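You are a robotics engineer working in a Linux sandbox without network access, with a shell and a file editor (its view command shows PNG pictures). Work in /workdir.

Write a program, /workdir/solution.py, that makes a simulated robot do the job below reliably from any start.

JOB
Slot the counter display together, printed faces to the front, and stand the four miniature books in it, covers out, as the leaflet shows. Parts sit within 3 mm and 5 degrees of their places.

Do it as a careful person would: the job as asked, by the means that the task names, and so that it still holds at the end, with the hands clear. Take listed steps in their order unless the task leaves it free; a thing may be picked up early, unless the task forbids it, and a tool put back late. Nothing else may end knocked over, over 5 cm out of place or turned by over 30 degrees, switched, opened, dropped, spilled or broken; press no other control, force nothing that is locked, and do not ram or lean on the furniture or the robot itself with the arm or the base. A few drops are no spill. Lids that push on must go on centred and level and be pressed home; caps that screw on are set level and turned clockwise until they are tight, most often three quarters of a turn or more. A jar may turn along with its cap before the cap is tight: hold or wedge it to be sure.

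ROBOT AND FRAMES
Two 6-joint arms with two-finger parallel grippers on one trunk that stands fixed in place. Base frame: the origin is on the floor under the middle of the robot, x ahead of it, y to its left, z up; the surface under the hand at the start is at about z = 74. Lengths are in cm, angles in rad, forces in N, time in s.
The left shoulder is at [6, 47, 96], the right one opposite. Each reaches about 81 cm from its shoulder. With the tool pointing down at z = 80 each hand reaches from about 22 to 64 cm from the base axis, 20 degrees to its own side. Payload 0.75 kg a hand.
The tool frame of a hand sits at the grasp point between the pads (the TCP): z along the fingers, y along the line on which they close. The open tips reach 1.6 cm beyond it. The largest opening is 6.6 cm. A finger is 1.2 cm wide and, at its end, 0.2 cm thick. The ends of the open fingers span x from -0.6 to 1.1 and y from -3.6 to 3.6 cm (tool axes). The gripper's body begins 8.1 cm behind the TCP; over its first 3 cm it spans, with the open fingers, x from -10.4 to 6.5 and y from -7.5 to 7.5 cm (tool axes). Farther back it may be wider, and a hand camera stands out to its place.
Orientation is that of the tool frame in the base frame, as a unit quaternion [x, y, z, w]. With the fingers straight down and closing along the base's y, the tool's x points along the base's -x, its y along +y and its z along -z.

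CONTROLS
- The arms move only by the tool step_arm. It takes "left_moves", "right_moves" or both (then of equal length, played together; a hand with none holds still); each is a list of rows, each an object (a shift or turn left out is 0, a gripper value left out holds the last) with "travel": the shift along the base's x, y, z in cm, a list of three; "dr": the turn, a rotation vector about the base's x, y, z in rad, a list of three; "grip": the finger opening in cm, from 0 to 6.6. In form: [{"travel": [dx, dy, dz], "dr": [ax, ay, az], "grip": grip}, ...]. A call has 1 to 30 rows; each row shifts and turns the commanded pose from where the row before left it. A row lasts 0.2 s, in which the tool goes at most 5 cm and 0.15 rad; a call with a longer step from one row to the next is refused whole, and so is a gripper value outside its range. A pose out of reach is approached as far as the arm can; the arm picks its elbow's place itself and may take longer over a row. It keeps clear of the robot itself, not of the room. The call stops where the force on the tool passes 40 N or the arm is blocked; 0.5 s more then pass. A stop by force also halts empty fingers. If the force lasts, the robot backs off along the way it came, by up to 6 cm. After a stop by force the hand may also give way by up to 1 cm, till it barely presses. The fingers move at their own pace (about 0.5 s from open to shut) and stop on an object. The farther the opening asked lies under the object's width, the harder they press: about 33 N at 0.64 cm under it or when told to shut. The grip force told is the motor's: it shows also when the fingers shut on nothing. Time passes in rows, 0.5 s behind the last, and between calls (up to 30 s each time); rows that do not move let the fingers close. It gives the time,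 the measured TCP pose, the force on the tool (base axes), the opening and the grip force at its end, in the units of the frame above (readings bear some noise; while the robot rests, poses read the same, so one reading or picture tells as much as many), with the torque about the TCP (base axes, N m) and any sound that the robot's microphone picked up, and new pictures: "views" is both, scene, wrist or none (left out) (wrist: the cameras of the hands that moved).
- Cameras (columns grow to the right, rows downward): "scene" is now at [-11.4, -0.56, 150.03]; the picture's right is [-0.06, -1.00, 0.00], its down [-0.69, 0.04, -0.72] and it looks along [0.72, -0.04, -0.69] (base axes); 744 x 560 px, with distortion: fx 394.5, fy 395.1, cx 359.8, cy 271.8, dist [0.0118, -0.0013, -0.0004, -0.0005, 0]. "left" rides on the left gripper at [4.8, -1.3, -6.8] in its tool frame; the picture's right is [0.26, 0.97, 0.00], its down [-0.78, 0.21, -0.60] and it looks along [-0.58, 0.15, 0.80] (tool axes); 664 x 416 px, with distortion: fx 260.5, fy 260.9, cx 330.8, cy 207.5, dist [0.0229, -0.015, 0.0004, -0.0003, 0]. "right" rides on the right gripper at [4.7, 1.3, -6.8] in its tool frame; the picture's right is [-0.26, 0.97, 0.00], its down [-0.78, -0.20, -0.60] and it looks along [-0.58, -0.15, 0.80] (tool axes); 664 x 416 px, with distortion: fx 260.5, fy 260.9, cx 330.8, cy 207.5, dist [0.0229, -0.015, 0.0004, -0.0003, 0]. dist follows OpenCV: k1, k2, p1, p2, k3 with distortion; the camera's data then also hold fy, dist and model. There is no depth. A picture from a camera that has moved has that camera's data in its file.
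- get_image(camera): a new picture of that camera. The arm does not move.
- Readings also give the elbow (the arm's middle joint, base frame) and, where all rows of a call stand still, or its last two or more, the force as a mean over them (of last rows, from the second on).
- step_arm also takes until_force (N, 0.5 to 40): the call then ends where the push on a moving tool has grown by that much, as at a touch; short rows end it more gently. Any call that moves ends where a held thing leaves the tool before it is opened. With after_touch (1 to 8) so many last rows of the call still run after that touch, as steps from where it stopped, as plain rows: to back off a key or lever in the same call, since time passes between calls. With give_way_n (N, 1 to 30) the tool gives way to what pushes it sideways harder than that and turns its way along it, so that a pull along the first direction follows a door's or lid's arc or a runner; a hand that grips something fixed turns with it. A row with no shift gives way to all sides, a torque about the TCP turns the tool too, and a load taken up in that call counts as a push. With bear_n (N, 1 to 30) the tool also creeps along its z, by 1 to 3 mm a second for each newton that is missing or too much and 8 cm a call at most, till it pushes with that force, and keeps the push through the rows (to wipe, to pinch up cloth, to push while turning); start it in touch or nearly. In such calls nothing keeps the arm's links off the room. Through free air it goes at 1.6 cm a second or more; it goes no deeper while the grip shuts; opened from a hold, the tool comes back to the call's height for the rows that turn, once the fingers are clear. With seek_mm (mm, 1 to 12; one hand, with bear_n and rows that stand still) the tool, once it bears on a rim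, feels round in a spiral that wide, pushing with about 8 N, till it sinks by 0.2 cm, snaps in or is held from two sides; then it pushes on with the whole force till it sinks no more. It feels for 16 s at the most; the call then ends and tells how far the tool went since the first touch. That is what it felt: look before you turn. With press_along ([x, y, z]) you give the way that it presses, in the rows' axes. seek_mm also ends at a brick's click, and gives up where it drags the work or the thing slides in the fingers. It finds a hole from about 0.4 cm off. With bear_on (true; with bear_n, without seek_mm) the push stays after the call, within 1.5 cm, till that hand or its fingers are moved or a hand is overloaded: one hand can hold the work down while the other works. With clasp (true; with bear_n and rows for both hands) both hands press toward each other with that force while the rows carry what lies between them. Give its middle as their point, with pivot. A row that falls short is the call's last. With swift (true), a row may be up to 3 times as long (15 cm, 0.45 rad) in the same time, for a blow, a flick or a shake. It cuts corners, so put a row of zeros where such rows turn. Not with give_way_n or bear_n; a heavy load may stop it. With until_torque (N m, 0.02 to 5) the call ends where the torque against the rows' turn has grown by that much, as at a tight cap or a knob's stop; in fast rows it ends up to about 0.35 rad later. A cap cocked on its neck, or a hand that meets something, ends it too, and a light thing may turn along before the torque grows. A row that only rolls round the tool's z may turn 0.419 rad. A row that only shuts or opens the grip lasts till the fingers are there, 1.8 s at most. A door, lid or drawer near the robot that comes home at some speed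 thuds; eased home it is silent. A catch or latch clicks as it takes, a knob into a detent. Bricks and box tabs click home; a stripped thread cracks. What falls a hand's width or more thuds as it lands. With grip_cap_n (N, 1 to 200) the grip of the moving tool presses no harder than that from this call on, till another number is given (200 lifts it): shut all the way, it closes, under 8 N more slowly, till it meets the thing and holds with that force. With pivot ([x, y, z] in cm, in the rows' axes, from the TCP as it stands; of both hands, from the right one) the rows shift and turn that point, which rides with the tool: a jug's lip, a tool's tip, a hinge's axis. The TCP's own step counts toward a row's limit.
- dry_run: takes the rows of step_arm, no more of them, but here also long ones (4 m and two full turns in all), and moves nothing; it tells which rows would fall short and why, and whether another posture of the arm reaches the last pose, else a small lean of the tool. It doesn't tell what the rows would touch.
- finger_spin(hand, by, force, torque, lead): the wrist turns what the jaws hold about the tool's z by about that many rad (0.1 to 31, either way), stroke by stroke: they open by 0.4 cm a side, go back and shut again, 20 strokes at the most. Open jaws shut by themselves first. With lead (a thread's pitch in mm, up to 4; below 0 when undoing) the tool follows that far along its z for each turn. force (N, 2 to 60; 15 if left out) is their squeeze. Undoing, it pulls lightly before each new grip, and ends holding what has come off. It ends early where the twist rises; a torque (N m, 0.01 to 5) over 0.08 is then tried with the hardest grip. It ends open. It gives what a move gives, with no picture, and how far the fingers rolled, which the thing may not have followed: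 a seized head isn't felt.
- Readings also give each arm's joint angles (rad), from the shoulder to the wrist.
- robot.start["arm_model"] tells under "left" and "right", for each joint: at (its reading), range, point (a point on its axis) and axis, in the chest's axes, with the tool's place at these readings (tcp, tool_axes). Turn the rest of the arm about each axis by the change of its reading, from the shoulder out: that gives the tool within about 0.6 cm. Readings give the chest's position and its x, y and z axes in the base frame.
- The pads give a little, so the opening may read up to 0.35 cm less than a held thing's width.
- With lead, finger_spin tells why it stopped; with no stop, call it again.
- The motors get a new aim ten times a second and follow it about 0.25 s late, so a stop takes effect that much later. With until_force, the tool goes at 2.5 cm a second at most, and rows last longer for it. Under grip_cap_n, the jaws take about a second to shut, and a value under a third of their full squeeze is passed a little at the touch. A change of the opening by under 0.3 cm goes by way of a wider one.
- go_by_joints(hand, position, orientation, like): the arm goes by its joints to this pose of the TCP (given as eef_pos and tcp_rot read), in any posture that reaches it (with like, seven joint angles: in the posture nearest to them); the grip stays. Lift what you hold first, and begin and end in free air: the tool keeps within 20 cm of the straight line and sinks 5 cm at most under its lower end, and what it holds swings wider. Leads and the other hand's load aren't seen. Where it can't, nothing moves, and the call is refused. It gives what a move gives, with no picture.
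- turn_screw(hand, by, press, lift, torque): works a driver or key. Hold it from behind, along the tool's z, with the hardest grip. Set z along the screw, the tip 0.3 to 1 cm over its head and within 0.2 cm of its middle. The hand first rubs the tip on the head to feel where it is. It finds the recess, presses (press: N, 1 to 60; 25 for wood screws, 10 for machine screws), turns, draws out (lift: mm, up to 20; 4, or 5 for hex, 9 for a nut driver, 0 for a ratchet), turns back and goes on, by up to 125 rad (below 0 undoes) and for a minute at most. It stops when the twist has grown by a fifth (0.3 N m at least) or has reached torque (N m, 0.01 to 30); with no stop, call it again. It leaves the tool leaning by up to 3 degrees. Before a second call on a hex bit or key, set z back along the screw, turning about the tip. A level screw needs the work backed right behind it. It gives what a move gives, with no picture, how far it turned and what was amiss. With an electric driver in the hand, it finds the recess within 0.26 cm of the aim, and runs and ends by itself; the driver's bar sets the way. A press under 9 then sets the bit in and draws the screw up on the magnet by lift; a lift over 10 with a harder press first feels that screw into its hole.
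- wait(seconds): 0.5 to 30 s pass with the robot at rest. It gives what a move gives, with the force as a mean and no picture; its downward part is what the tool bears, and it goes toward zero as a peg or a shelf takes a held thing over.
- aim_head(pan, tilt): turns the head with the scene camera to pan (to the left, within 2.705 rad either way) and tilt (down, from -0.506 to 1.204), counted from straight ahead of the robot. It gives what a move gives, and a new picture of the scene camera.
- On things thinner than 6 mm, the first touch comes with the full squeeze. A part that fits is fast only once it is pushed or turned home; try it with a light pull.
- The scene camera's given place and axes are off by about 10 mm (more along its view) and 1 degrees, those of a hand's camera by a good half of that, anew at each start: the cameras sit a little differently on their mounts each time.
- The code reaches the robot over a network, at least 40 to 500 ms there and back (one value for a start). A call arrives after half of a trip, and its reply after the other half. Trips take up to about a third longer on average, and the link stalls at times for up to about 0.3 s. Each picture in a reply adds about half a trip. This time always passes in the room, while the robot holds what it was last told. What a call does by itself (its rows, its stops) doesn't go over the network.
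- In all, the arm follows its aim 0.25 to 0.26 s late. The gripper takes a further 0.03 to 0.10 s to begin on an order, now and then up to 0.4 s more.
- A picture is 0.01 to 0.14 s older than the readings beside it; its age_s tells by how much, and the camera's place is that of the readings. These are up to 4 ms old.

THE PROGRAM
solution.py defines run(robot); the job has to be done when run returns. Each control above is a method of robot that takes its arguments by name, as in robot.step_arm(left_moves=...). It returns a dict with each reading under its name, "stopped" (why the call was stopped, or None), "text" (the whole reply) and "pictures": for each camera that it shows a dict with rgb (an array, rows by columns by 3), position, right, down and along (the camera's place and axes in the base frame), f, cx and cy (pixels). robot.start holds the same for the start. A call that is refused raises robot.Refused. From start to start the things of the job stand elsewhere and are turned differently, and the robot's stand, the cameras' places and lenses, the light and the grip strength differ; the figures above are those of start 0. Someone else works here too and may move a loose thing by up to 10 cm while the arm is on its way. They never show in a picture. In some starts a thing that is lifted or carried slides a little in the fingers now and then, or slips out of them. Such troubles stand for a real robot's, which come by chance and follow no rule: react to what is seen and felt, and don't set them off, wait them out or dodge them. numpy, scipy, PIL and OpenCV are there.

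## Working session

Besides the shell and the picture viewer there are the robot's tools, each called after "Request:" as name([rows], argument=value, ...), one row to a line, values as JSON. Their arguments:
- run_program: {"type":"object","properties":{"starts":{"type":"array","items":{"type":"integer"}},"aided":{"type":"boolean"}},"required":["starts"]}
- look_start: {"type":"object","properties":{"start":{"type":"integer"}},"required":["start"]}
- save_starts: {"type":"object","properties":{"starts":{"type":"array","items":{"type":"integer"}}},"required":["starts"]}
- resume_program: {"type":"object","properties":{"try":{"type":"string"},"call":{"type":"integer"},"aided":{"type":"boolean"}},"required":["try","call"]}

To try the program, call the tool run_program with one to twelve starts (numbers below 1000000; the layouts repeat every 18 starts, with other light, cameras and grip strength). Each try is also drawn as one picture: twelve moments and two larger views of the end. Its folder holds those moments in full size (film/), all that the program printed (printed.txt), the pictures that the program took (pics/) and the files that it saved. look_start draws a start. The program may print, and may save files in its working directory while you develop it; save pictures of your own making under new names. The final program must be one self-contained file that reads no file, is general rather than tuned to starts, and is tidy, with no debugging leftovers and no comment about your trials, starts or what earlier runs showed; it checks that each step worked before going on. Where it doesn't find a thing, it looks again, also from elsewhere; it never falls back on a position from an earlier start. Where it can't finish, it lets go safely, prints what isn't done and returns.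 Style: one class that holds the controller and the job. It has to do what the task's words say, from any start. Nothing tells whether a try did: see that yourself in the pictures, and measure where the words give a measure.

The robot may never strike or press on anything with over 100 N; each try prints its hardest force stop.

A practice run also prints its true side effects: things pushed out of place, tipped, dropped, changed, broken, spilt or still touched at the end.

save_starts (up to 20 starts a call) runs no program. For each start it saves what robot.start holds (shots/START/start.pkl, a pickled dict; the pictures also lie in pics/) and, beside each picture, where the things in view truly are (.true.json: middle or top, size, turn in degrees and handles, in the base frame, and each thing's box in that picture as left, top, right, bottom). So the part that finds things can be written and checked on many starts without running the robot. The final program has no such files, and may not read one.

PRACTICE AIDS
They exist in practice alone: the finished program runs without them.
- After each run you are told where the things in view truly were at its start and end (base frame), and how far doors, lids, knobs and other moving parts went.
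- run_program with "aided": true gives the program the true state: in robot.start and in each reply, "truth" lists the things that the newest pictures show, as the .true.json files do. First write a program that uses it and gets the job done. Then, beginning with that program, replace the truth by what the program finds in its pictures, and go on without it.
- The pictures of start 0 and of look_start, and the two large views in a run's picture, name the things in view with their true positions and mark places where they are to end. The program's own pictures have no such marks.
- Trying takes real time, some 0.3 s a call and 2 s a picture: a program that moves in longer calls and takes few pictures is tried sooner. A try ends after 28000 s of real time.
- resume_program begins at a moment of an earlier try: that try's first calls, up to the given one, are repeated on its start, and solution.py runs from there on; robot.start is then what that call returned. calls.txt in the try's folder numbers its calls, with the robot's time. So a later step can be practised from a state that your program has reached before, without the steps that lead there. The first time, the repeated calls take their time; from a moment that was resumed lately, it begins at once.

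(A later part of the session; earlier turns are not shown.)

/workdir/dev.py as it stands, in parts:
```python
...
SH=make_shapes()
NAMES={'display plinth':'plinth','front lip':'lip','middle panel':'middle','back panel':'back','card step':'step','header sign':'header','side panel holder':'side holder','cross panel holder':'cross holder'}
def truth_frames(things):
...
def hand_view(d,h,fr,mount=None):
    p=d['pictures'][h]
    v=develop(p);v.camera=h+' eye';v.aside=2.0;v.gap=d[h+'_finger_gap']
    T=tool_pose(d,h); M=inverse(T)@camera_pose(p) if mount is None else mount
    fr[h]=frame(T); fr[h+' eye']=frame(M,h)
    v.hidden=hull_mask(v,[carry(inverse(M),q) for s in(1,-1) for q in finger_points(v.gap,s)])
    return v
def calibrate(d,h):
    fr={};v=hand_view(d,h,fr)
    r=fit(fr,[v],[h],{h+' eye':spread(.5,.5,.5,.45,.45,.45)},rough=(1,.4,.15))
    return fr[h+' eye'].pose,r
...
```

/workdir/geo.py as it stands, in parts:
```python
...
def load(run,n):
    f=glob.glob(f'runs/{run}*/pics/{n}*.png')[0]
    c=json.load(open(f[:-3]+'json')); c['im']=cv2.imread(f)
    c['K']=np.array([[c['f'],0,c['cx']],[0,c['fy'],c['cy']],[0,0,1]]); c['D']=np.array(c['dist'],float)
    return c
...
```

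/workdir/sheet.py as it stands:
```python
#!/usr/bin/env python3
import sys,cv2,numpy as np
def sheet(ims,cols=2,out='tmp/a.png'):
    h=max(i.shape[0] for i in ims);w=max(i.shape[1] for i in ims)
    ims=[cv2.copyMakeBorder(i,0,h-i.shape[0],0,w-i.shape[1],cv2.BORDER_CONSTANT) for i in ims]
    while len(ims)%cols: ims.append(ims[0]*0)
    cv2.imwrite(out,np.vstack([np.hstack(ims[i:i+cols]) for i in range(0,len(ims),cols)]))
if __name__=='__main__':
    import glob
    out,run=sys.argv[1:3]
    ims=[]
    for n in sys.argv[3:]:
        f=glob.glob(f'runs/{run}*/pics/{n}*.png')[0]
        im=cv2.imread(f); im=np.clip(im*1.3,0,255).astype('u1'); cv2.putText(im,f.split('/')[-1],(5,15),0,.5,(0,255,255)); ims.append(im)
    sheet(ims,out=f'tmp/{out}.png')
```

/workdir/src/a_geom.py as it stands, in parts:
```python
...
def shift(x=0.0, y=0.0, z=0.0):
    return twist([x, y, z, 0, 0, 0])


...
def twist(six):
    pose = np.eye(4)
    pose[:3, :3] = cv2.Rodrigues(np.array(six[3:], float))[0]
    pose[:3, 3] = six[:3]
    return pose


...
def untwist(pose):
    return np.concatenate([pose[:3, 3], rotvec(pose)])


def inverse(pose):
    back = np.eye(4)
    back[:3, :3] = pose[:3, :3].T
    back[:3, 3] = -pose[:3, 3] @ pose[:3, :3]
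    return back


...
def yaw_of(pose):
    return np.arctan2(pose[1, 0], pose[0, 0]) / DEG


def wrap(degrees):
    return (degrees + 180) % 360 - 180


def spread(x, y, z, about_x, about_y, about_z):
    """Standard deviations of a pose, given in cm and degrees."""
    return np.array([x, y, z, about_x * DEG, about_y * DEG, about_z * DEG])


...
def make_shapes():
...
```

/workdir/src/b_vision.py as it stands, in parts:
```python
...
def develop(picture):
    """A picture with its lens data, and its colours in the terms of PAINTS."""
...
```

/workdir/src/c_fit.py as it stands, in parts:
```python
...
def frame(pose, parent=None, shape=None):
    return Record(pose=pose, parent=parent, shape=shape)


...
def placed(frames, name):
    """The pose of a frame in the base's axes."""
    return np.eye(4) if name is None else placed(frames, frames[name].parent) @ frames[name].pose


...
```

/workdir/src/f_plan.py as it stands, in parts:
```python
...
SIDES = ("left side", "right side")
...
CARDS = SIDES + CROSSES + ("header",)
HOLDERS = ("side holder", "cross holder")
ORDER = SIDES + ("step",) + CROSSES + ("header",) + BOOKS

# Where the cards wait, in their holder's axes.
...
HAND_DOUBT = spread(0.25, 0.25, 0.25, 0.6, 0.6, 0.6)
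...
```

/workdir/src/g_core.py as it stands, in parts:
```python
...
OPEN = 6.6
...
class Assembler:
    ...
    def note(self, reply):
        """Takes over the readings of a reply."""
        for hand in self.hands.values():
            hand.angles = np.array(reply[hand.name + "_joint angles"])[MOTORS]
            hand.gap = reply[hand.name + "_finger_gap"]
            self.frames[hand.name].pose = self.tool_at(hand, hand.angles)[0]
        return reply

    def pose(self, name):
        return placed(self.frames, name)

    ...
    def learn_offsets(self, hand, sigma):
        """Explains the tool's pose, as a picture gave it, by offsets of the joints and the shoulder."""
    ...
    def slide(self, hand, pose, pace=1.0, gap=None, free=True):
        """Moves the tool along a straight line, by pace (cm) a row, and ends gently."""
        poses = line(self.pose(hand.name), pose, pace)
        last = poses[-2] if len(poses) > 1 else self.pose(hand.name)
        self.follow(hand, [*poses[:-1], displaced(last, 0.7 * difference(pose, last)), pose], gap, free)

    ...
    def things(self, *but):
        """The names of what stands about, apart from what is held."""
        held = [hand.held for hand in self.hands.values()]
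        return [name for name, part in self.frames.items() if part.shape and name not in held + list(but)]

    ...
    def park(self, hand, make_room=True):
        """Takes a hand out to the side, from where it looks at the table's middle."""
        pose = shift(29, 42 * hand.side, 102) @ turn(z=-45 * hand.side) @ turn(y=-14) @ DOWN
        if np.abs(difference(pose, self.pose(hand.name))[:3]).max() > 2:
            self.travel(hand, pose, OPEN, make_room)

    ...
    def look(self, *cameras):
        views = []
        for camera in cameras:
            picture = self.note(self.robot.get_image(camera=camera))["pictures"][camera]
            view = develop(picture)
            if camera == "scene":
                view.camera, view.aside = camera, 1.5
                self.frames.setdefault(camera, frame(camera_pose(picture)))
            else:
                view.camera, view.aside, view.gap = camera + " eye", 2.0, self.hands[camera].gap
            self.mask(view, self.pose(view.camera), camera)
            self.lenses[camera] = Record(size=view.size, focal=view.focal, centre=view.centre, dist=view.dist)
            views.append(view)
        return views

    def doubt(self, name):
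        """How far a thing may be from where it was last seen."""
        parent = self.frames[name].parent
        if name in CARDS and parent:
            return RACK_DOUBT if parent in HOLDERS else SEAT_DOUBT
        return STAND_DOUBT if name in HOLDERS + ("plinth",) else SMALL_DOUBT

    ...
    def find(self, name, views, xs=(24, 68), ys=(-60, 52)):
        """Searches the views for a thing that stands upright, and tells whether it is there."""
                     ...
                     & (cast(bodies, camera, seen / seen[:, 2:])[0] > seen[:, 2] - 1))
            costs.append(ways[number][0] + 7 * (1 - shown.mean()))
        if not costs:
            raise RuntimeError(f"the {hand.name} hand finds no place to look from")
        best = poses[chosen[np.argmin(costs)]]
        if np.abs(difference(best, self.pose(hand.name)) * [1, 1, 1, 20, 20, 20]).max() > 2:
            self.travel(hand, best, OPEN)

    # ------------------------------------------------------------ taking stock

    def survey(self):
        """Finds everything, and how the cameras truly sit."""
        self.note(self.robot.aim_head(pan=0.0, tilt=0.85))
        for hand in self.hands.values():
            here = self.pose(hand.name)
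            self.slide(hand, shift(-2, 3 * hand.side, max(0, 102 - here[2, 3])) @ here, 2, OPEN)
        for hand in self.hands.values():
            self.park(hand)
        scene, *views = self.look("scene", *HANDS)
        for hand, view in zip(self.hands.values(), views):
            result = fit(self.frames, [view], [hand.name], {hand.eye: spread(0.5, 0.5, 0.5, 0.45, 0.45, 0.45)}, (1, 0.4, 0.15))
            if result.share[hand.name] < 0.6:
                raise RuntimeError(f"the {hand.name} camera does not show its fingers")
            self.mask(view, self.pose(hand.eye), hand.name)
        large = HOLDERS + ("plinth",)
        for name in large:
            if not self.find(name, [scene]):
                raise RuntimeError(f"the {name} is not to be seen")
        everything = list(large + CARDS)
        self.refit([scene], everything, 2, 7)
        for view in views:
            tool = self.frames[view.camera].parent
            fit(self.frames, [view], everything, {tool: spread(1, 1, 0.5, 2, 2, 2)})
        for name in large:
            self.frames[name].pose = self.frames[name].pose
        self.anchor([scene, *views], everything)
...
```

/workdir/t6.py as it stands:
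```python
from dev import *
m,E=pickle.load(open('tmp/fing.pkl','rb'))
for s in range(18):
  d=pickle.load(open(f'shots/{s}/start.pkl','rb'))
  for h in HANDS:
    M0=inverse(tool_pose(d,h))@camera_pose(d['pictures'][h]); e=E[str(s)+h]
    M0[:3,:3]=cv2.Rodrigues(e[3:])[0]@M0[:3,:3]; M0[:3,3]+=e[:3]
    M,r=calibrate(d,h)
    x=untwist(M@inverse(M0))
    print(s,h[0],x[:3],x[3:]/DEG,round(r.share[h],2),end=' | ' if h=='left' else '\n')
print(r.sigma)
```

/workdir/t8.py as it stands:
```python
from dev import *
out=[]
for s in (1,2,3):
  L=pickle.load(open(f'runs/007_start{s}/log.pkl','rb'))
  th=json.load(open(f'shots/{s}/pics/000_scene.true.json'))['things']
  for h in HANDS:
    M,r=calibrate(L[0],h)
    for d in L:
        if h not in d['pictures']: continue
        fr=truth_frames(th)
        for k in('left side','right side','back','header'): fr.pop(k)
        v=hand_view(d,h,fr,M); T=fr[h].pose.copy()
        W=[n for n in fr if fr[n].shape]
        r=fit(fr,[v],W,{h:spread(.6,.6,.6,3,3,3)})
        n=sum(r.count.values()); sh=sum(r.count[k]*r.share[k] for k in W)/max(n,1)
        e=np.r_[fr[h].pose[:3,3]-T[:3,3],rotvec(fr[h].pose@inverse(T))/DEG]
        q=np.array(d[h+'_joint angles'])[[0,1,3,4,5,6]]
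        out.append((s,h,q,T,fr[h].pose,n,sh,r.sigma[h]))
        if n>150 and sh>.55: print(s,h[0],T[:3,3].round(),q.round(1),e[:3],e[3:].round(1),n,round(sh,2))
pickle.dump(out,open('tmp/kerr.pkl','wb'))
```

```bash
cd /workdir && time python3 t6.py | head -20; time python3 t8.py | head -30
```

```text
0 l [ 0.01  0.   -0.01] [0.09 0.05 0.08] 0.98 | 0 r [ 0.  0. -0.] [0.12 0.03 0.09] 0.96
1 l [-0. -0. -0.] [-0.07 -0.14 -0.01] 0.97 | 1 r [ 0.01  0.   -0.01] [-0.   0.1  0. ] 1.0
2 l [ 0.  0. -0.] [0.05 0.03 0.08] 1.0 | 2 r [ 0.    0.   -0.01] [0.04 0.01 0.02] 1.0
3 l [ 0.01  0.   -0.01] [0.13 0.04 0.09] 1.0 | 3 r [ 0.    0.   -0.01] [ 0.    0.05 -0.01] 1.0
4 l [ 0.    0.   -0.01] [ 0.04 -0.01  0.04] 0.98 | 4 r [ 0.   -0.   -0.01] [-0.06 -0.06 -0.07] 0.98
5 l [-0. -0.  0.] [ 0.02 -0.08  0.02] 0.99 | 5 r [-0.  0.  0.] [ 0.02 -0.1   0.03] 0.94
6 l [ 0. -0.  0.] [-0.01  0.07 -0.02] 0.99 | 6 r [ 0.   -0.   -0.01] [-0.07 -0.03 -0.05] 0.99
7 l [ 0.    0.   -0.01] [ 0.05 -0.07  0.04] 0.96 | 7 r [ 0.  0. -0.] [0.09 0.   0.04] 1.0
8 l [ 0. -0. -0.] [-0.    0.06 -0.01] 0.99 | 8 r [ 0.   -0.   -0.01] [-0.07 -0.1  -0.05] 1.0
9 l [-0.   -0.   -0.01] [ 0.03 -0.01  0.02] 0.99 | 9 r [ 0.11 -0.08 -0.11] [-0.35 -0.19 -0.51] 0.94
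10 l [ 0. -0. -0.] [-0.06  0.09 -0.03] 0.96 | 10 r [ 0.  0. -0.] [0.04 0.1  0.04] 0.99
11 l [ 0. -0. -0.] [-0.02  0.07 -0.08] 0.98 | 11 r [ 0.01 -0.   -0.01] [-0.16  0.01 -0.14] 1.0
12 l [ 0.    0.   -0.01] [0.02 0.01 0.03] 0.98 | 12 r [ 0.01  0.   -0.01] [-0.04  0.21 -0.02] 1.0
13 l [ 0.01  0.01 -0.01] [0.21 0.05 0.19] 1.0 | 13 r [ 0.  0. -0.] [ 0.06 -0.1   0.03] 0.98
14 l [ 0.   -0.   -0.02] [-0.   -0.06  0.02] 0.99 | 14 r [ 0.01 -0.   -0.03] [-0.11 -0.   -0.14] 1.0
15 l [-0.   -0.02 -0.01] [-0.42 -0.06 -0.23] 0.98 | 15 r [-0.1  -0.12  0.08] [-0.07 -0.17 -0.45] 0.99
16 l [-0.    0.   -0.02] [0.25 0.03 0.16] 1.0 | 16 r [-0.09  0.05  0.14] [ 0.15 -0.1   0.07] 0.98
17 l [ 0.01  0.   -0.02] [ 0.02  0.09 -0.01] 0.97 | 17 r [ 0. -0. -0.] [-0.03 -0.02 -0.03] 0.99
{'right eye': array([0.04, 0.03, 0.02, 0.  , 0.  , 0.  ])}
1 l [ 34.  10. 101.] [0.9 0.4 1.2 0.  1.6 0.9] [-0.12 -0.05  0.03] [ 0.   0.6 -2.2] 560 0.76
1 l [ 36.  18. 101.] [ 0.8  0.2  1.5 -0.   1.5 -1.3] [-0.02  0.07  0.03] [-0.1  0.6 -2.2] 455 0.8
1 l [ 30.  25. 103.] [ 0.6 -0.2  1.9  0.3  1.2 -2.6] [ 0.35  0.26 -0.12] [-0.5 -0.7 -2.5] 158 0.71
1 l [37. 22. 99.] [ 0.6  0.1  1.7  0.1  1.2 -0.8] [-0.06  0.1   0.25] [-0.1  0.2 -2. ] 614 0.72
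1 l [37. 33. 98.] [ 0.3 -0.3  2.2  0.3  0.7 -2.1] [0.03 0.1  0.19] [ 0.5 -0.4 -1.6] 534 0.74
1 l [ 53.  26. 100.] [ 0.4  0.7  0.7 -0.   1.8 -0.4] [-0.    0.07  0.2 ] [-0.7  0.6 -2.3] 252 0.77
1 l [ 52.  33. 103.] [ 0.3  0.5  0.9 -0.   1.8  0.2] [-0.14 -0.04  0.2 ] [-0.9  0.5 -2.2] 316 0.64
1 l [50. 27. 98.] [ 0.3  0.3  1.4  0.2  1.3 -0.2] [-0.    0.07  0.24] [-0.5 -0.1 -2.1] 509 0.74
1 l [50. 28. 96.] [ 0.4  0.4  1.3 -0.   1.4  0.2] [0.15 0.04 0.24] [-0.6  1.6 -1.8] 340 0.69
1 l [ 53.  19. 104.] [0.5 0.6 0.7 0.  1.6 0.4] [-0.04  0.11  0.16] [-0.3  0.4 -2.6] 643 0.6
1 l [44. 22. 95.] [0.5 0.3 1.6 0.1 1.1 0. ] [-0.07  0.08  0.16] [-0.2  0.  -2. ] 547 0.78
1 l [ 51.  22. 103.] [ 0.6  0.4  1.2 -0.2  1.3 -0.3] [-0.17  0.12  0.05] [ 0.4  0.6 -2. ] 225 0.69
1 r [ 37. -18. 100.] [0.7 0.2 1.5 0.  1.5 0.7] [0.01 0.29 0.08] [-1.3 -2.1  0.6] 661 0.77
1 r [ 43. -34.  98.] [ 0.3  0.1  1.7 -0.   1.3  0.5] [-0.03  0.04  0.17] [-1.9 -1.6  0.9] 485 0.74
1 r [ 38. -32. 102.] [ 0.3 -0.3  2.1  0.4  0.9 -1.7] [-0.16 -0.05 -0.05] [-1.8 -1.   0.9] 681 0.65
1 r [ 30. -34. 104.] [ 0.5 -0.3  2.  -0.   1.4 -0.5] [ 0.05 -0.02  0.33] [-1.5 -1.4  0.5] 557 0.62
1 r [ 36. -35. 103.] [ 0.2 -0.4  2.2  0.4  0.9  0.1] [-0.3  -0.07  0.05] [-2.  -1.1  0.5] 508 0.74
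1 r [ 53. -23.  96.] [ 0.5  0.3  1.6 -0.2  0.7  0. ] [-0.25  0.4   0.21] [-1.3 -1.7  1.3] 504 0.66
1 r [ 40. -28. 100.] [ 0.5  0.2  1.6 -0.1  1.5 -1.8] [-0.01  0.07  0.13] [-1.7 -1.7  0.8] 715 0.7
1 r [ 54. -35.  96.] [ 0.2  0.5  1.1 -0.   1.6 -1.1] [-0.1   0.02  0.14] [-1.9 -1.2  0.6] 738 0.56
1 r [ 31. -19.  97.] [ 1.  -0.   2.  -0.4  1.  -0.6] [-0.01  0.46  0.41] [-0.6 -1.8  1.6] 761 0.61
1 r [ 37. -22. 101.] [ 0.6  0.1  1.7  0.1  1.3 -0.9] [0.02 0.05 0.04] [-1.4 -1.6  0.7] 820 0.69
1 r [ 49. -33. 102.] [ 0.1  0.1  1.7  0.5  1.  -0.5] [-0.22  0.02 -0.29] [-1.8 -0.9  0.8] 595 0.6
1 r [ 40. -37.  99.] [ 0.5 -0.1  2.  -0.4  1.1  0.3] [0.02 0.25 0.42] [-1.5 -1.6  1.3] 332 0.73
1 r [ 46. -22.  98.] [ 0.6  0.5  1.2 -0.   1.5  0.8] [-0.02  0.23  0.1 ] [-1.6 -2.   0.5] 559 0.7
2 l [ 26.  13. 107.] [1.  0.1 1.3 0.  1.7 1. ] [0.15 0.69 0.18] [2.2 1.7 1.5] 499 0.76
2 l [ 30.  33. 102.] [ 0.4 -0.4  2.1  0.1  1.2  0.9] [-0.1   0.37  0.05] [0.2 2.9 1.2] 414 0.82
2 l [ 48.  38. 102.] [ 0.3  0.1  1.7 -0.1  1.1  1.8] [-0.07  0.3  -0.05] [-0.5  2.3  1.6] 177 0.86
2 l [ 31.  19. 104.] [ 0.8  0.   1.6 -0.   1.4  1.6] [0.03 0.64 0.14] [1.7 2.1 1.4] 396 0.82
2 l [ 54.  31. 105.] [0.3 0.2 1.4 0.  1.  1.3] [-0.15  0.17 -0.15] [-0.4  2.5  0.8] 172 0.75
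real	0m5.245s
user	0m4.978s
sys	0m0.204s

real	0m35.263s
user	0m49.906s
sys	0m0.532s
```

```bash
cd /workdir && ls runs; cat > t15.py <<'E'
from dev import *
for f in sorted(glob.glob('runs/00[2-6]*/log.pkl')):
    L=pickle.load(open(f,'rb'))
    s=int(f.split('start')[1].split('/')[0])
    d0=pickle.load(open(f'shots/{s}/start.pkl','rb'))
    for h in HANDS:
        M,r=calibrate(d0,h)
        seen=set()
        for d in L:
            if h not in d['pictures']: continue
            g=d[h+'_finger_gap']
            if round(g) in seen: continue
            seen.add(round(g))
            fr={};v=hand_view(d,h,fr,M)
            best=[]
            for dg in (-.3,-.2,-.1,0,.1,.2,.3):
                v.gap=g+dg
                fr[h+' eye'].pose=M.copy()
                r=fit(fr,[v],[h],{h+' eye':spread(.1,.1,.1,.1,.1,.1)},rough=(1,.4))
                x=untwist(inverse(M)@fr[h+' eye'].pose)
                best.append((np.linalg.norm(x[:3]),dg,round(r.share[h],2),x[:3]))
            b=min(best,key=lambda b:b[0])
            print(f[5:16],h,g,'best dg',b[1],b[2],b[3],'at0',best[3][2:])
E
python3 t15.py
```

```text
002_start1
003_start0
004_start15
005_start8
006_start15
006_start16
006_start9
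007_start1
007_start2
007_start3
003_start0/ left 6.6 best dg 0 0.97 [ 0. -0. -0.] at0 (0.97, array([ 0., -0., -0.]))Traceback (most recent call last):
  File "/workdir/t15.py", line 11, in <module>
    g=d[h+'_finger_gap']
      ~^^^^^^^^^^^^^^^^^
KeyError: 'left_finger_gap'
```

```bash
cd /workdir && sed -i "s/if h not in d\['pictures'\]: continue/if h not in d['pictures'] or h+'_finger_gap' not in d: continue/" t15.py && python3 t15.py; python3 - <<'E'
import pickle
L=pickle.load(open('/workdir/runs/003_start0/log.pkl','rb'))
for d in L[:40]: print([k for k in d.keys()][:8], d['text'][:60].replace('\n','|'))
E
```

```text
003_start0/ left 6.6 best dg 0 0.97 [ 0. -0. -0.] at0 (0.97, array([ 0., -0., -0.]))
005_start8/ left 6.6 best dg 0 0.98 [ 0. -0. -0.] at0 (0.98, array([ 0., -0., -0.]))
005_start8/ right 6.6 best dg 0 0.99 [ 0. -0.  0.] at0 (0.99, array([ 0., -0.,  0.]))
006_start15 left 3.49 best dg 0 1.0 [ 0.01 -0.02  0.1 ] at0 (1.0, array([ 0.01, -0.02,  0.1 ]))
006_start15 left 0.24 best dg 0 0.46 [ 0.   -0.01 -0.  ] at0 (0.46, array([ 0.  , -0.01, -0.  ]))
006_start15 left 6.59 best dg 0.1 0.71 [-0.    0.01 -0.06] at0 (0.7, array([ 0.  , -0.02,  0.08]))
006_start15 right 6.59 best dg 0 0.85 [ 0.    0.01 -0.02] at0 (0.85, array([ 0.  ,  0.01, -0.02]))
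006_start15 right 3.02 best dg 0 0.87 [ 0.    0.02 -0.08] at0 (0.87, array([ 0.  ,  0.02, -0.08]))
006_start15 right 0.21 best dg 0 0.33 [0. 0. 0.] at0 (0.33, array([0., 0., 0.]))
006_start16 left 3.52 best dg 0 1.0 [-0.    0.01 -0.08] at0 (1.0, array([-0.  ,  0.01, -0.08]))
006_start16 left 0.24 best dg 0 0.6 [-0.01 -0.   -0.  ] at0 (0.6, array([-0.01, -0.  , -0.  ]))
006_start16 left 6.61 best dg 0 0.71 [ 0.    0.01 -0.04] at0 (0.71, array([ 0.  ,  0.01, -0.04]))
006_start16 right 6.61 best dg 0 0.92 [-0. -0. -0.] at0 (0.92, array([-0., -0., -0.]))
006_start16 right 2.98 best dg 0 0.97 [-0.   -0.01  0.05] at0 (0.97, array([-0.  , -0.01,  0.05]))
006_start16 right 0.21 best dg 0 0.51 [-0. -0. -0.] at0 (0.51, array([-0., -0., -0.]))
006_start9/ left 3.5 best dg 0 1.0 [ 0. -0. -0.] at0 (1.0, array([ 0., -0., -0.]))
006_start9/ left 0.23 best dg 0 0.48 [ 0. -0. -0.] at0 (0.48, array([ 0., -0., -0.]))
006_start9/ left 6.6 best dg 0 0.81 [-0. -0.  0.] at0 (0.81, array([-0., -0.,  0.]))
006_start9/ right 6.6 best dg 0 0.71 [-0.  0.  0.] at0 (0.71, array([-0.,  0.,  0.]))
006_start9/ right 2.98 best dg 0 0.83 [ 0.   -0.01  0.04] at0 (0.83, array([ 0.  , -0.01,  0.04]))
006_start9/ right 0.34 best dg 0 0.45 [-0.01 -0.    0.01] at0 (0.45, array([-0.01, -0.  ,  0.01]))
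['tag', 'cmd', 'stopped', 'text', 'time', 'left_eef_pos', 'left_tcp_rot', 'left_force'] time: 2.6|left_eef_pos: [38.77, 15.33, 95.62]|left_tcp_rot: 
['tag', 'cmd', 'stopped', 'text', 'time', 'left_eef_pos', 'left_tcp_rot', 'left_force'] time: 4.3|left_eef_pos: [38.34, 15.06, 104.05]|left_tcp_rot:
['tag', 'cmd', 'stopped', 'text', 'time', 'left_eef_pos', 'left_tcp_rot', 'left_force'] time: 6.3|left_eef_pos: [48.37, 4.46, 103.69]|left_tcp_rot: 
['tag', 'cmd', 'stopped', 'text', 'time', 'left_eef_pos', 'left_tcp_rot', 'left_force'] time: 7.8|left_eef_pos: [49.78, 4.74, 101.92]|left_tcp_rot: 
['tag', 'cmd', 'stopped', 'text', 'time', 'left_eef_pos', 'left_tcp_rot', 'left_force'] time: 10.2|left_eef_pos: [56.05, 13.8, 101.46]|left_tcp_rot:
['tag', 'cmd', 'stopped', 'text', 'time', 'left_eef_pos', 'left_tcp_rot', 'left_force'] time: 11.5|left_eef_pos: [55.59, 11.32, 102.85]|left_tcp_rot
['tag', 'cmd', 'stopped', 'text', 'time', 'left_eef_pos', 'left_tcp_rot', 'left_force'] time: 14.8|left_eef_pos: [51.68, 30.42, 94.39]|left_tcp_rot:
['tag', 'cmd', 'stopped', 'text', 'time', 'left_eef_pos', 'left_tcp_rot', 'left_force'] time: 17.3|left_eef_pos: [51.35, 15.55, 94.97]|left_tcp_rot:
['tag', 'cmd', 'stopped', 'text', 'time', 'left_eef_pos', 'left_tcp_rot', 'left_force'] time: 19.4|left_eef_pos: [49.44, 21.75, 89.1]|left_tcp_rot: 
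['tag', 'cmd', 'stopped', 'text', 'time', 'left_eef_pos', 'left_tcp_rot', 'left_force'] time: 21.7|left_eef_pos: [39.83, 23.59, 103.48]|left_tcp_rot
['tag', 'cmd', 'stopped', 'text', 'time', 'left_eef_pos', 'left_tcp_rot', 'left_force'] time: 25.9|left_eef_pos: [19.65, 63.38, 112.37]|left_tcp_rot
['tag', 'cmd', 'stopped', 'text', 'time', 'left_eef_pos', 'left_tcp_rot', 'left_force'] time: 27.3|left_eef_pos: [19.66, 63.44, 112.44]|left_tcp_rot
```

```bash
cd /workdir && python3 - <<'E'
from dev import *
for s in range(18):
    tr=truth_frames(json.load(open(f'shots/{s}/pics/000_scene.true.json'))['things'])
    f=lambda n:'%s %.0f,%.0f,%.0f'%(n[:2],*tr[n].pose[:2,3],yaw_of(tr[n].pose))
    H=inverse(tr['side holder'].pose)
    print(s,' '.join(f(n) for n in('plinth','step','side holder','cross holder')),'|',' '.join('%.0f,%.0f,%.0f'%(*(H@tr[b].pose)[:2,3],yaw_of(H@tr[b].pose)) for b in BOOKS))
E
```

```text
0 pl 56,0,172 st 36,-1,-29 si 48,22,-95 cr 48,-29,-87 | 5,-5,-0 -5,-9,166 -5,-4,-0 5,-11,-0
1 pl 57,3,85 st 46,-21,-90 si 51,28,-96 cr 52,-21,-90 | 5,-4,0 -5,-11,0 -5,-5,0 5,-11,0
2 pl 56,5,103 st 38,-4,102 si 48,29,-91 cr 48,-27,-95 | 6,-6,69 -4,-13,70 -4,-5,42 5,-11,-0
3 pl 49,-12,-24 st 32,-17,-86 si 47,14,-93 cr 46,-42,-77 | 4,-3,164 -5,-11,-0 -5,-4,-0 5,-11,-0
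4 pl 46,-13,173 st 44,-31,99 si 53,12,-100 cr 54,-37,-77 | 5,-5,-0 -5,-11,-0 -5,-5,-0 7,-11,-12
5 pl 48,-5,22 st 42,-44,-64 si 46,18,-89 cr 48,-35,-83 | 5,-4,0 -3,-11,-124 -5,-4,0 5,-11,0
6 pl 53,-3,-61 st 30,-41,89 si 45,24,-95 cr 48,-32,-89 | 5,-5,-0 -5,-11,-0 -5,-4,-0 6,-10,5
7 pl 49,-9,-114 st 32,-9,-84 si 42,19,-93 cr 42,-36,-80 | 5,-5,-0 -5,-11,-0 -5,-5,-0 5,-11,-0
8 pl 47,-2,-87 st 44,-25,108 si 53,22,-102 cr 53,-28,-80 | 5,-5,-0 -5,-11,-0 -5,-4,-0 6,-12,86
9 pl 48,-1,148 st 35,-27,-85 si 41,24,-95 cr 41,-27,-85 | 5,-4,-0 -5,-11,-0 -5,-5,-0 5,-11,-0
10 pl 46,3,-139 st 45,-30,-81 si 51,28,-84 cr 51,-24,-83 | 5,-5,-0 -6,-9,-114 -6,-3,13 5,-11,-0
11 pl 46,-2,-157 st 48,-29,-103 si 53,24,-86 cr 54,-30,-103 | 5,-5,-0 -5,-11,-0 -5,-4,-0 5,-11,-0
12 pl 47,0,40 st 40,-28,98 si 48,28,-88 cr 47,-27,-75 | 5,-5,0 -3,-13,19 -5,-5,0 5,-11,0
13 pl 43,9,-7 st 36,-6,2 si 47,31,-84 cr 47,-20,-91 | 5,-5,-0 -5,-11,-0 -5,-5,-0 5,-11,-0
14 pl 54,5,-179 st 45,-22,-77 si 52,28,-83 cr 52,-20,-103 | 5,-5,0 -5,-11,0 -5,-5,0 5,-11,0
15 pl 38,-6,93 st 41,-31,-94 si 46,24,-94 cr 47,-31,-94 | 7,-6,-52 -4,-11,-0 -5,-4,-0 5,-11,-0
16 pl 54,-1,-63 st 35,0,100 si 45,23,-92 cr 47,-26,-87 | 5,-4,0 -5,-11,0 -4,-5,177 5,-11,0
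17 pl 52,-5,-62 st 29,-30,87 si 47,24,-84 cr 48,-32,-85 | 5,-5,-0 -6,-13,60 -5,-5,-0 5,-11,-0
```

```bash
cd /workdir && python3 - <<'E'
s=open('src/g_core.py').read()
i=s.index('    # ------------------------------------------------------------ taking stock')
s=s[:i].rstrip()+'\n'
open('src/g_core.py','w').write(s)
E
cat > src/h_stock.py <<'E'

    # ------------------------------------------------------------ taking stock

    def inspect(self, name, *cameras, scale=1.0):
        """Looks at a thing and all around it, and tells whether it is about where it was."""
        views = self.look(*cameras)
        names = [name] + [other for other, part in self.frames.items() if part.shape and other != name]
        return any(self.refit(views, names, scale * more).shown(name) for more in (1, 3))

    def calibrate(self):
        """Finds how each hand's camera sits, from the outline of its fingers."""
        for hand in self.hands.values():
            first = develop(self.robot.start["pictures"][hand.name])
            first.camera, first.aside, first.gap = hand.eye, 2.0, self.robot.start[hand.name + "_finger_gap"]
            result = fit(self.frames, [first, *self.look(hand.name)], [hand.name],
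                         {hand.eye: spread(0.5, 0.5, 0.5, 0.45, 0.45, 0.45)}, (1, 0.4, 0.15))
            if result.share[hand.name] < 0.4:
                raise RuntimeError(f"the {hand.name} camera does not show its fingers")

    def anchor(self, views, names):
        """Fits all three cameras to the things, and then shifts the whole to where the hands are read."""
        read = np.array([self.pose(name)[:2, 3] for name in HANDS]) @ [1, 1j]
        fit(self.frames, views[:1], names, {"scene": spread(1, 1, 1.5, 1, 1, 1), **{name: self.doubt(name) for name in names}})
        for name, view in zip(HANDS, views[1:]):
            fit(self.frames, [view], names, {name: spread(1.2, 1.2, 0.6, 2, 2, 2)}, (1, 0.5, 0.2))
        result = fit(self.frames, views, names, {**dict.fromkeys(("scene",) + HANDS, 2 * HAND_DOUBT),
                                                 **{name: self.doubt(name) for name in names}})
        seen = np.array([self.pose(name)[:2, 3] for name in HANDS]) @ [1, 1j]
        angle = np.angle((read[0] - read[1]) / (seen[0] - seen[1]))
        move = read.mean() - seen.mean() * np.exp(1j * angle)
        for part in self.frames.values():
            if part.parent is None:
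                part.pose = twist([move.real, move.imag, 0, 0, 0, angle]) @ part.pose
        for name in HANDS:
            self.learn_offsets(self.hands[name], result.sigma[name])

    def survey(self):
        """Finds everything, and how the cameras truly sit."""
        self.note(self.robot.aim_head(pan=0.0, tilt=0.85))
        for hand in self.hands.values():
            here = self.pose(hand.name)
            self.slide(hand, shift(-2, 3 * hand.side, max(0, 102 - here[2, 3])) @ here, 2, OPEN)
        for hand in self.hands.values():
            self.park(hand)
        self.calibrate()
        views = self.look("scene", *HANDS)
        for name in STANDS:
            if not self.find(name, views[:1]):
                raise RuntimeError(f"the {name} is not to be seen")
        self.anchor(views, list(STANDS + CARDS))
        for name in ("step",) + BOOKS:
            if not self.find(name, views):
                raise RuntimeError(f"the {name} is not to be seen")
        self.refit(views, self.things())
E
python3 - <<'E'
s=open('/workdir/src/f_plan.py').read()
s=s.replace('''HOLDERS = ("side holder", "cross holder")
''','''HOLDERS = ("side holder", "cross holder")
STANDS = HOLDERS + ("plinth",)
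''')
open('/workdir/src/f_plan.py','w').write(s)
E
cat > build.py <<'E'
#!/usr/bin/env python3
"""build.py [dev script]: solution.py from src, with the dev harness if a script is named"""
import glob,sys
s=''.join(open(f).read() for f in sorted(glob.glob('/workdir/src/[a-y]_*.py')))
if len(sys.argv)>1: s+='\n\n'+open('/workdir/harness.py').read()+'\n\n'+open(sys.argv[1]).read()
else: s+=open('/workdir/src/z_run.py').read()
compile(s,'solution.py','exec')
open('/workdir/solution.py','w').write(s)
E
chmod +x build.py
cat > harness.py <<'E'
import pickle, glob, time, copy, os, traceback
np.set_printoptions(precision=2, suppress=True, linewidth=200)
NAMES={'display plinth':'plinth','front lip':'lip','middle panel':'middle','back panel':'back','card step':'step','header sign':'header','side panel holder':'side holder','cross panel holder':'cross holder'}
class Tap:
    def __init__(s,robot): s.r=robot; s.start=robot.start; s.Refused=robot.Refused; s.n=0; s.last=robot.start; s.truth=[]
    def __getattr__(s,k):
        f=getattr(s.r,k)
        def g(**kw):
            r=f(**kw); s.n+=1; s.last=r
            if r.get('truth'): s.truth=r['truth']
            return r
        return g
LOG=open('log.txt','w')
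def log(*a):
    print(*a,file=LOG); LOG.flush()
class Dev(Assembler):
    def __init__(s,robot):
        s.shots=0
        tap=Tap(robot)
        if robot.start['time']>0:
            for f in sorted(glob.glob('/workdir/runs/*/ck_*.pkl'),reverse=True):
                if f.endswith('_%.1f.pkl'%robot.start['time']):
                    d=pickle.load(open(f,'rb'))
                    if np.allclose(d['_ang'],robot.start['left_joint angles']+robot.start['right_joint angles'],atol=.004): break
            else: raise Exception('no checkpoint')
            print('resumed',f)
            s.__dict__.update(d); s.robot=tap; tap.n=d['_n']; s.shapes=make_shapes()
            for k,p in s.frames.items():
                if p.shape: p.shape=s.shapes[k]
        else: super().__init__(tap)
    def say(s,*a): log('[%d %.0fs]'%(s.robot.n,s.robot.last['time']),*a)
    def lite(s): return {k:frame(p.pose.copy(),p.parent,bool(p.shape)) for k,p in s.frames.items()}
    def checkpoint(s,tag):
        d={k:v for k,v in s.__dict__.items() if k not in('robot','shapes')}
        d['frames']=s.lite(); d['_n']=s.robot.n; d['_ang']=s.robot.last['left_joint angles']+s.robot.last['right_joint angles']
        pickle.dump(d,open('ck_%03d_%s_%.1f.pkl'%(s.robot.n,tag.replace(' ','-'),s.robot.last['time']),'wb'))
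        s.say('== checkpoint',tag)
    def truth_of(s,name):
        c=[t for t in s.robot.truth if NAMES.get(t['name'],t['name'].split()[0])==name or (name in SIDES and t['name']=='side panel')]
        if not c: return None
        mid=s.pose(name)@shift(z=s.shapes[name].high[2]/2)
        return min(c,key=lambda t:np.linalg.norm(t['centre']-mid[:3,3]))
    def error(s,name,ref=None):
        t=s.truth_of(name)
        if not t: return '-'
        mid=s.pose(name)@shift(z=s.shapes[name].high[2]/2)
        e=mid[:3,3]-t['centre']; a=wrap(yaw_of(mid)-t['yaw']-(90 if name in SIDES+BOOKS else 0))
        return '%s %.1f'%(e,a)
    def look(s,*c):
        views=super().look(*c)
        for v in views: v.call=s.robot.n
        return views
    def refit(s,views,names,*a,**k):
        before=s.lite(); t=time.time()
        r=super().refit(views,names,*a,**k)
        s.shots+=1
        s.say('  fit#%d'%s.shots,'+'.join(v.camera.split()[0] for v in views),' '.join('%s %d/%.2f'%(n,r.count[n],r.share[n]) for i,n in enumerate(names) if i==0 or r.count[n]>=25 and r.share[n]<.5),
              'moved',untwist(inverse(placed(before,names[0]))@s.pose(names[0]))*[1,1,1,1/DEG,1/DEG,1/DEG],'err',s.error(names[0]),'%.1fs'%(time.time()-t))
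        V=[]
        for v in views:
            d={k:x for k,x in v.__dict__.items() if k not in('colours','maps','rgb','hidden')}
            d['png']=cv2.imencode('.png',v.rgb.astype('u1'))[1]; d['hid']=cv2.imencode('.png',v.hidden)[1]; V.append(d)
        pickle.dump(dict(views=V,before=before,after=s.lite(),names=names,args=(a,k),truth=s.robot.truth),open('fit_%03d.pkl'%s.shots,'wb'))
        return r
    def stock(s):
        for n in s.things(): s.say('   ',n,s.pose(n)[:3,3],round(yaw_of(s.pose(n))),'err',s.error(n),'vote %.2f'%s.votes[n] if n in s.votes else '')
E
cat > d1.py <<'E'
def run(robot):
    a=Dev(robot)
    try:
        a.survey(); a.stock(); a.checkpoint('survey')
        print(os.getcwd(), os.listdir('/workdir')[:3])
    except Exception: log(traceback.format_exc()); print(traceback.format_exc()[-300:])
E
./build.py d1.py
```

```text
(no output)
```

Request:
run_program(starts=[0,3], aided=true)

```text
start 0: the program ran to its end; ended at 12 s after 6 calls; force stops 0; side effects: none; picture: runs/008_start0/film.png
truly, at the start (base frame, cm): display plinth middle [55.6, 0.5, 75.0], turned 172.0 degrees; side panel middle [54.1, 24.6, 82.5], turned -95.0 degrees; side panel middle [53.4, 17.7, 82.5], turned -95.0 degrees; front lip middle [35.5, -30.0, 76.6], turned -87.0 degrees; middle panel middle [55.2, -28.8, 79.2], turned -87.0 degrees; back panel middle [61.0, -28.5, 83.3], turned -87.0 degrees; card step middle [35.7, -1.2, 77.0], turned -29.0 degrees; header sign middle [49.0, -29.2, 78.8], turned -87.0 degrees; red miniature book middle [42.9, 17.8, 78.9], turned 175.0 degrees; green miniature book middle [38.9, 27.4, 78.9], turned -19.0 degrees; yellow miniature book middle [43.8, 27.2, 78.9], turned 175.0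 degrees; blue miniature book middle [36.4, 18.5, 78.9], turned 175.0 degrees; side panel holder middle [47.8, 22.1, 75.1], turned -95.0 degrees; cross panel holder middle [48.5, -29.3, 75.0], turned -87.0 degrees; counter display leaflet middle [77.5, -3.0, 87.3], turned -90.0 degrees
truly, at the end (base frame, cm): display plinth middle [55.6, 0.5, 75.0], turned 172.0 degrees; side panel middle [54.1, 24.6, 82.5], turned -95.0 degrees; side panel middle [53.4, 17.7, 82.5], turned -95.0 degrees; front lip middle [35.5, -30.0, 76.6], turned -87.0 degrees; middle panel middle [55.2, -28.8, 79.2], turned -87.0 degrees; back panel middle [61.0, -28.5, 83.3], turned -87.0 degrees; card step middle [35.7, -1.2, 77.0], turned -29.0 degrees; header sign middle [49.0, -29.2, 78.8], turned -87.0 degrees; red miniature book middle [42.9, 17.8, 78.9], turned 175.0 degrees; green miniature book middle [38.9, 27.4, 78.9], turned -19.0 degrees; yellow miniature book middle [43.8, 27.2, 78.9], turned 175.0 degrees; blue miniature book middle [36.4, 18.5, 78.9], turned 175.0 degrees; cross panel holder middle [48.5, -29.3, 75.0], turned -87.0 degrees; side panel holder middle [47.8, 22.1, 75.1], turned -95.0 degrees
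camera=camera))["pictures"][camera]
              ~~~~~~~~~^^^^^^^^^^^^^^^^^^^^^^^^^^^^^^^^^^^^^
  File "solution.py", line 949, in note
    hand.angles = np.array(reply[hand.name + "_joint angles"])[MOTORS]
                           ~~~~~^^^^^^^^^^^^^^^^^^^^^^^^^^^^^
KeyError: 'left_joint angles'

start 3: the program ran to its end; ended at 13 s after 6 calls; force stops 0; side effects: none; picture: runs/008_start3/film.png
truly, at the start (base frame, cm): display plinth middle [48.7, -12.1, 75.0], turned -24.0 degrees; side panel middle [53.4, 17.2, 82.5], turned -93.0 degrees; side panel middle [53.0, 10.2, 82.5], turned -93.0 degrees; front lip middle [33.6, -45.3, 76.6], turned -77.0 degrees; middle panel middle [52.9, -41.0, 79.2], turned -77.0 degrees; back panel middle [58.5, -39.7, 83.3], turned -77.0 degrees; card step middle [31.8, -16.6, 77.0], turned -86.0 degrees; header sign middle [46.8, -42.4, 78.8], turned -77.0 degrees; red miniature book middle [43.7, 10.8, 78.9], turned -19.0 degrees; green miniature book middle [36.6, 19.8, 78.9], turned 177.0 degrees; yellow miniature book middle [43.1, 19.4, 78.9], turned 177.0 degrees; blue miniature book middle [36.0, 10.4, 78.9], turned 177.0 degrees; side panel holder middle [47.3, 14.5, 75.1], turned -93.0 degrees; cross panel holder middle [46.3, -42.5, 75.0], turned -77.0 degrees
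truly, at the end (base frame, cm): display plinth middle [48.7, -12.1, 75.0], turned -24.0 degrees; side panel middle [53.4, 17.2, 82.5], turned -93.0 degrees; side panel middle [53.0, 10.2, 82.5], turned -93.0 degrees; front lip middle [33.6, -45.3, 76.6], turned -77.0 degrees; middle panel middle [52.9, -41.0, 79.2], turned -77.0 degrees; back panel middle [58.5, -39.7, 83.3], turned -77.0 degrees; card step middle [31.8, -16.6, 77.0], turned -86.0 degrees; header sign middle [46.8, -42.4, 78.8], turned -77.0 degrees; red miniature book middle [43.7, 10.8, 78.9], turned -19.0 degrees; green miniature book middle [36.6, 19.8, 78.9], turned 177.0 degrees; yellow miniature book middle [43.1, 19.4, 78.9], turned 177.0 degrees; blue miniature book middle [36.0, 10.4, 78.9], turned 177.0 degrees; cross panel holder middle [46.3, -42.5, 75.0], turned -77.0 degrees; side panel holder middle [47.3, 14.5, 75.1], turned -93.0 degrees
camera=camera))["pictures"][camera]
              ~~~~~~~~~^^^^^^^^^^^^^^^^^^^^^^^^^^^^^^^^^^^^^
  File "solution.py", line 949, in note
    hand.angles = np.array(reply[hand.name + "_joint angles"])[MOTORS]
                           ~~~~~^^^^^^^^^^^^^^^^^^^^^^^^^^^^^
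KeyError: 'left_joint angles'
```

```bash
cd /workdir && sed -i 's/picture = self.note(self.robot.get_image(camera=camera))\["pictures"\]\[camera\]/picture = self.robot.get_image(camera=camera)["pictures"][camera]/' src/g_core.py && python3 - <<'E'
s=open('/workdir/harness.py').read()
s=s.replace("r=f(**kw); s.n+=1; s.last=r","r=f(**kw); s.n+=1\n            if 'left_joint angles' in r: s.last=r\n            else: s.pic=r")
open('/workdir/harness.py','w').write(s)
E
sed -i "s/print(os.getcwd()/print(list(a.robot.pic),os.getcwd()/" d1.py; ./build.py d1.py
```

```text
(no output)
```

Request:
run_program(starts=[0,3], aided=true)

```text
start 0: the program ran to its end; ended at 15 s after 10 calls; force stops 0; side effects: none; picture: runs/009_start0/film.png
truly, at the start (base frame, cm): display plinth middle [55.6, 0.5, 75.0], turned 172.0 degrees; side panel middle [54.1, 24.6, 82.5], turned -95.0 degrees; side panel middle [53.4, 17.7, 82.5], turned -95.0 degrees; front lip middle [35.5, -30.0, 76.6], turned -87.0 degrees; middle panel middle [55.2, -28.8, 79.2], turned -87.0 degrees; back panel middle [61.0, -28.5, 83.3], turned -87.0 degrees; card step middle [35.7, -1.2, 77.0], turned -29.0 degrees; header sign middle [49.0, -29.2, 78.8], turned -87.0 degrees; red miniature book middle [42.9, 17.8, 78.9], turned 175.0 degrees; green miniature book middle [38.9, 27.4, 78.9], turned -19.0 degrees; yellow miniature book middle [43.8, 27.2, 78.9], turned 175.0 degrees; blue miniature book middle [36.4, 18.5, 78.9], turned 175.0 degrees; side panel holder middle [47.8, 22.1, 75.1], turned -95.0 degrees; cross panel holder middle [48.5, -29.3, 75.0], turned -87.0 degrees; counter display leaflet middle [77.5, -3.0, 87.3], turned -90.0 degrees
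truly, at the end (base frame, cm): display plinth middle [55.6, 0.5, 75.0], turned 172.0 degrees; side panel middle [54.1, 24.6, 82.5], turned -95.0 degrees; side panel middle [53.4, 17.7, 82.5], turned -95.0 degrees; front lip middle [35.5, -30.0, 76.6], turned -87.0 degrees; middle panel middle [55.2, -28.8, 79.2], turned -87.0 degrees; back panel middle [61.0, -28.5, 83.3], turned -87.0 degrees; card step middle [35.7, -1.2, 77.0], turned -29.0 degrees; header sign middle [49.0, -29.2, 78.8], turned -87.0 degrees; red miniature book middle [42.9, 17.8, 78.9], turned 175.0 degrees; green miniature book middle [38.9, 27.4, 78.9], turned -19.0 degrees; yellow miniature book middle [43.8, 27.2, 78.9], turned 175.0 degrees; blue miniature book middle [36.4, 18.5, 78.9], turned 175.0 degrees; cross panel holder middle [48.5, -29.3, 75.0], turned -87.0 degrees; side panel holder middle [47.8, 22.1, 75.1], turned -95.0 degrees
Traceback (most recent call last):
  File "solution.py", line 1401, in run
    a.survey(); a.stock(); a.checkpoint('survey')
    ~~~~~~~~^^
  File "solution.py", line 1324, in survey
    raise RuntimeError(f"the {name} is not to be seen")
RuntimeError: the yellow is not to be seen

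start 3: the program ran to its end; ended at 15 s after 10 calls; force stops 0; side effects: none; picture: runs/009_start3/film.png
truly, at the start (base frame, cm): display plinth middle [48.7, -12.1, 75.0], turned -24.0 degrees; side panel middle [53.4, 17.2, 82.5], turned -93.0 degrees; side panel middle [53.0, 10.2, 82.5], turned -93.0 degrees; front lip middle [33.6, -45.3, 76.6], turned -77.0 degrees; middle panel middle [52.9, -41.0, 79.2], turned -77.0 degrees; back panel middle [58.5, -39.7, 83.3], turned -77.0 degrees; card step middle [31.8, -16.6, 77.0], turned -86.0 degrees; header sign middle [46.8, -42.4, 78.8], turned -77.0 degrees; red miniature book middle [43.7, 10.8, 78.9], turned -19.0 degrees; green miniature book middle [36.6, 19.8, 78.9], turned 177.0 degrees; yellow miniature book middle [43.1, 19.4, 78.9], turned 177.0 degrees; blue miniature book middle [36.0, 10.4, 78.9], turned 177.0 degrees; side panel holder middle [47.3, 14.5, 75.1], turned -93.0 degrees; cross panel holder middle [46.3, -42.5, 75.0], turned -77.0 degrees
truly, at the end (base frame, cm): display plinth middle [48.7, -12.1, 75.0], turned -24.0 degrees; side panel middle [53.4, 17.2, 82.5], turned -93.0 degrees; side panel middle [53.0, 10.2, 82.5], turned -93.0 degrees; front lip middle [33.6, -45.3, 76.6], turned -77.0 degrees; middle panel middle [52.9, -41.0, 79.2], turned -77.0 degrees; back panel middle [58.5, -39.7, 83.3], turned -77.0 degrees; card step middle [31.8, -16.6, 77.0], turned -86.0 degrees; header sign middle [46.8, -42.4, 78.8], turned -77.0 degrees; red miniature book middle [43.7, 10.8, 78.9], turned -19.0 degrees; green miniature book middle [36.6, 19.8, 78.9], turned 177.0 degrees; yellow miniature book middle [43.1, 19.4, 78.9], turned 177.0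 degrees; blue miniature book middle [36.0, 10.4, 78.9], turned 177.0 degrees; cross panel holder middle [46.3, -42.5, 75.0], turned -77.0 degrees; side panel holder middle [47.3, 14.5, 75.1], turned -93.0 degrees
Traceback (most recent call last):
  File "solution.py", line 1401, in run
    a.survey(); a.stock(); a.checkpoint('survey')
    ~~~~~~~~^^
  File "solution.py", line 1320, in survey
    raise RuntimeError(f"the {name} is not to be seen")
RuntimeError: the cross holder is not to be seen
```

```bash
cd /workdir && ls runs/009_start0 runs/009_start0/pics && python3 - <<'E'
import cv2,glob
from sheet import sheet
ims=[]
for s in (0,3):
    f=sorted(glob.glob(f'runs/009_start{s}/pics/*.png'))[-3:]
    print(f)
    ims+=[cv2.resize(cv2.imread(x),(600,400)) for x in f]
sheet(ims,3)
E
```

```text
runs/009_start0:
calls.txt
film
film.png
log.txt
pics
printed.txt
solution.py

runs/009_start0/pics:
000_left.json
000_left.png
000_right.json
000_right.png
000_scene.json
000_scene.png
001_scene.json
001_scene.png
007_left.json
007_left.png
008_right.json
008_right.png
009_scene.json
009_scene.png
010_left.json
010_left.png
011_right.json
011_right.png
['runs/009_start0/pics/009_scene.png', 'runs/009_start0/pics/010_left.png', 'runs/009_start0/pics/011_right.png']
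['runs/009_start3/pics/009_scene.png', 'runs/009_start3/pics/010_left.png', 'runs/009_start3/pics/011_right.png']
```

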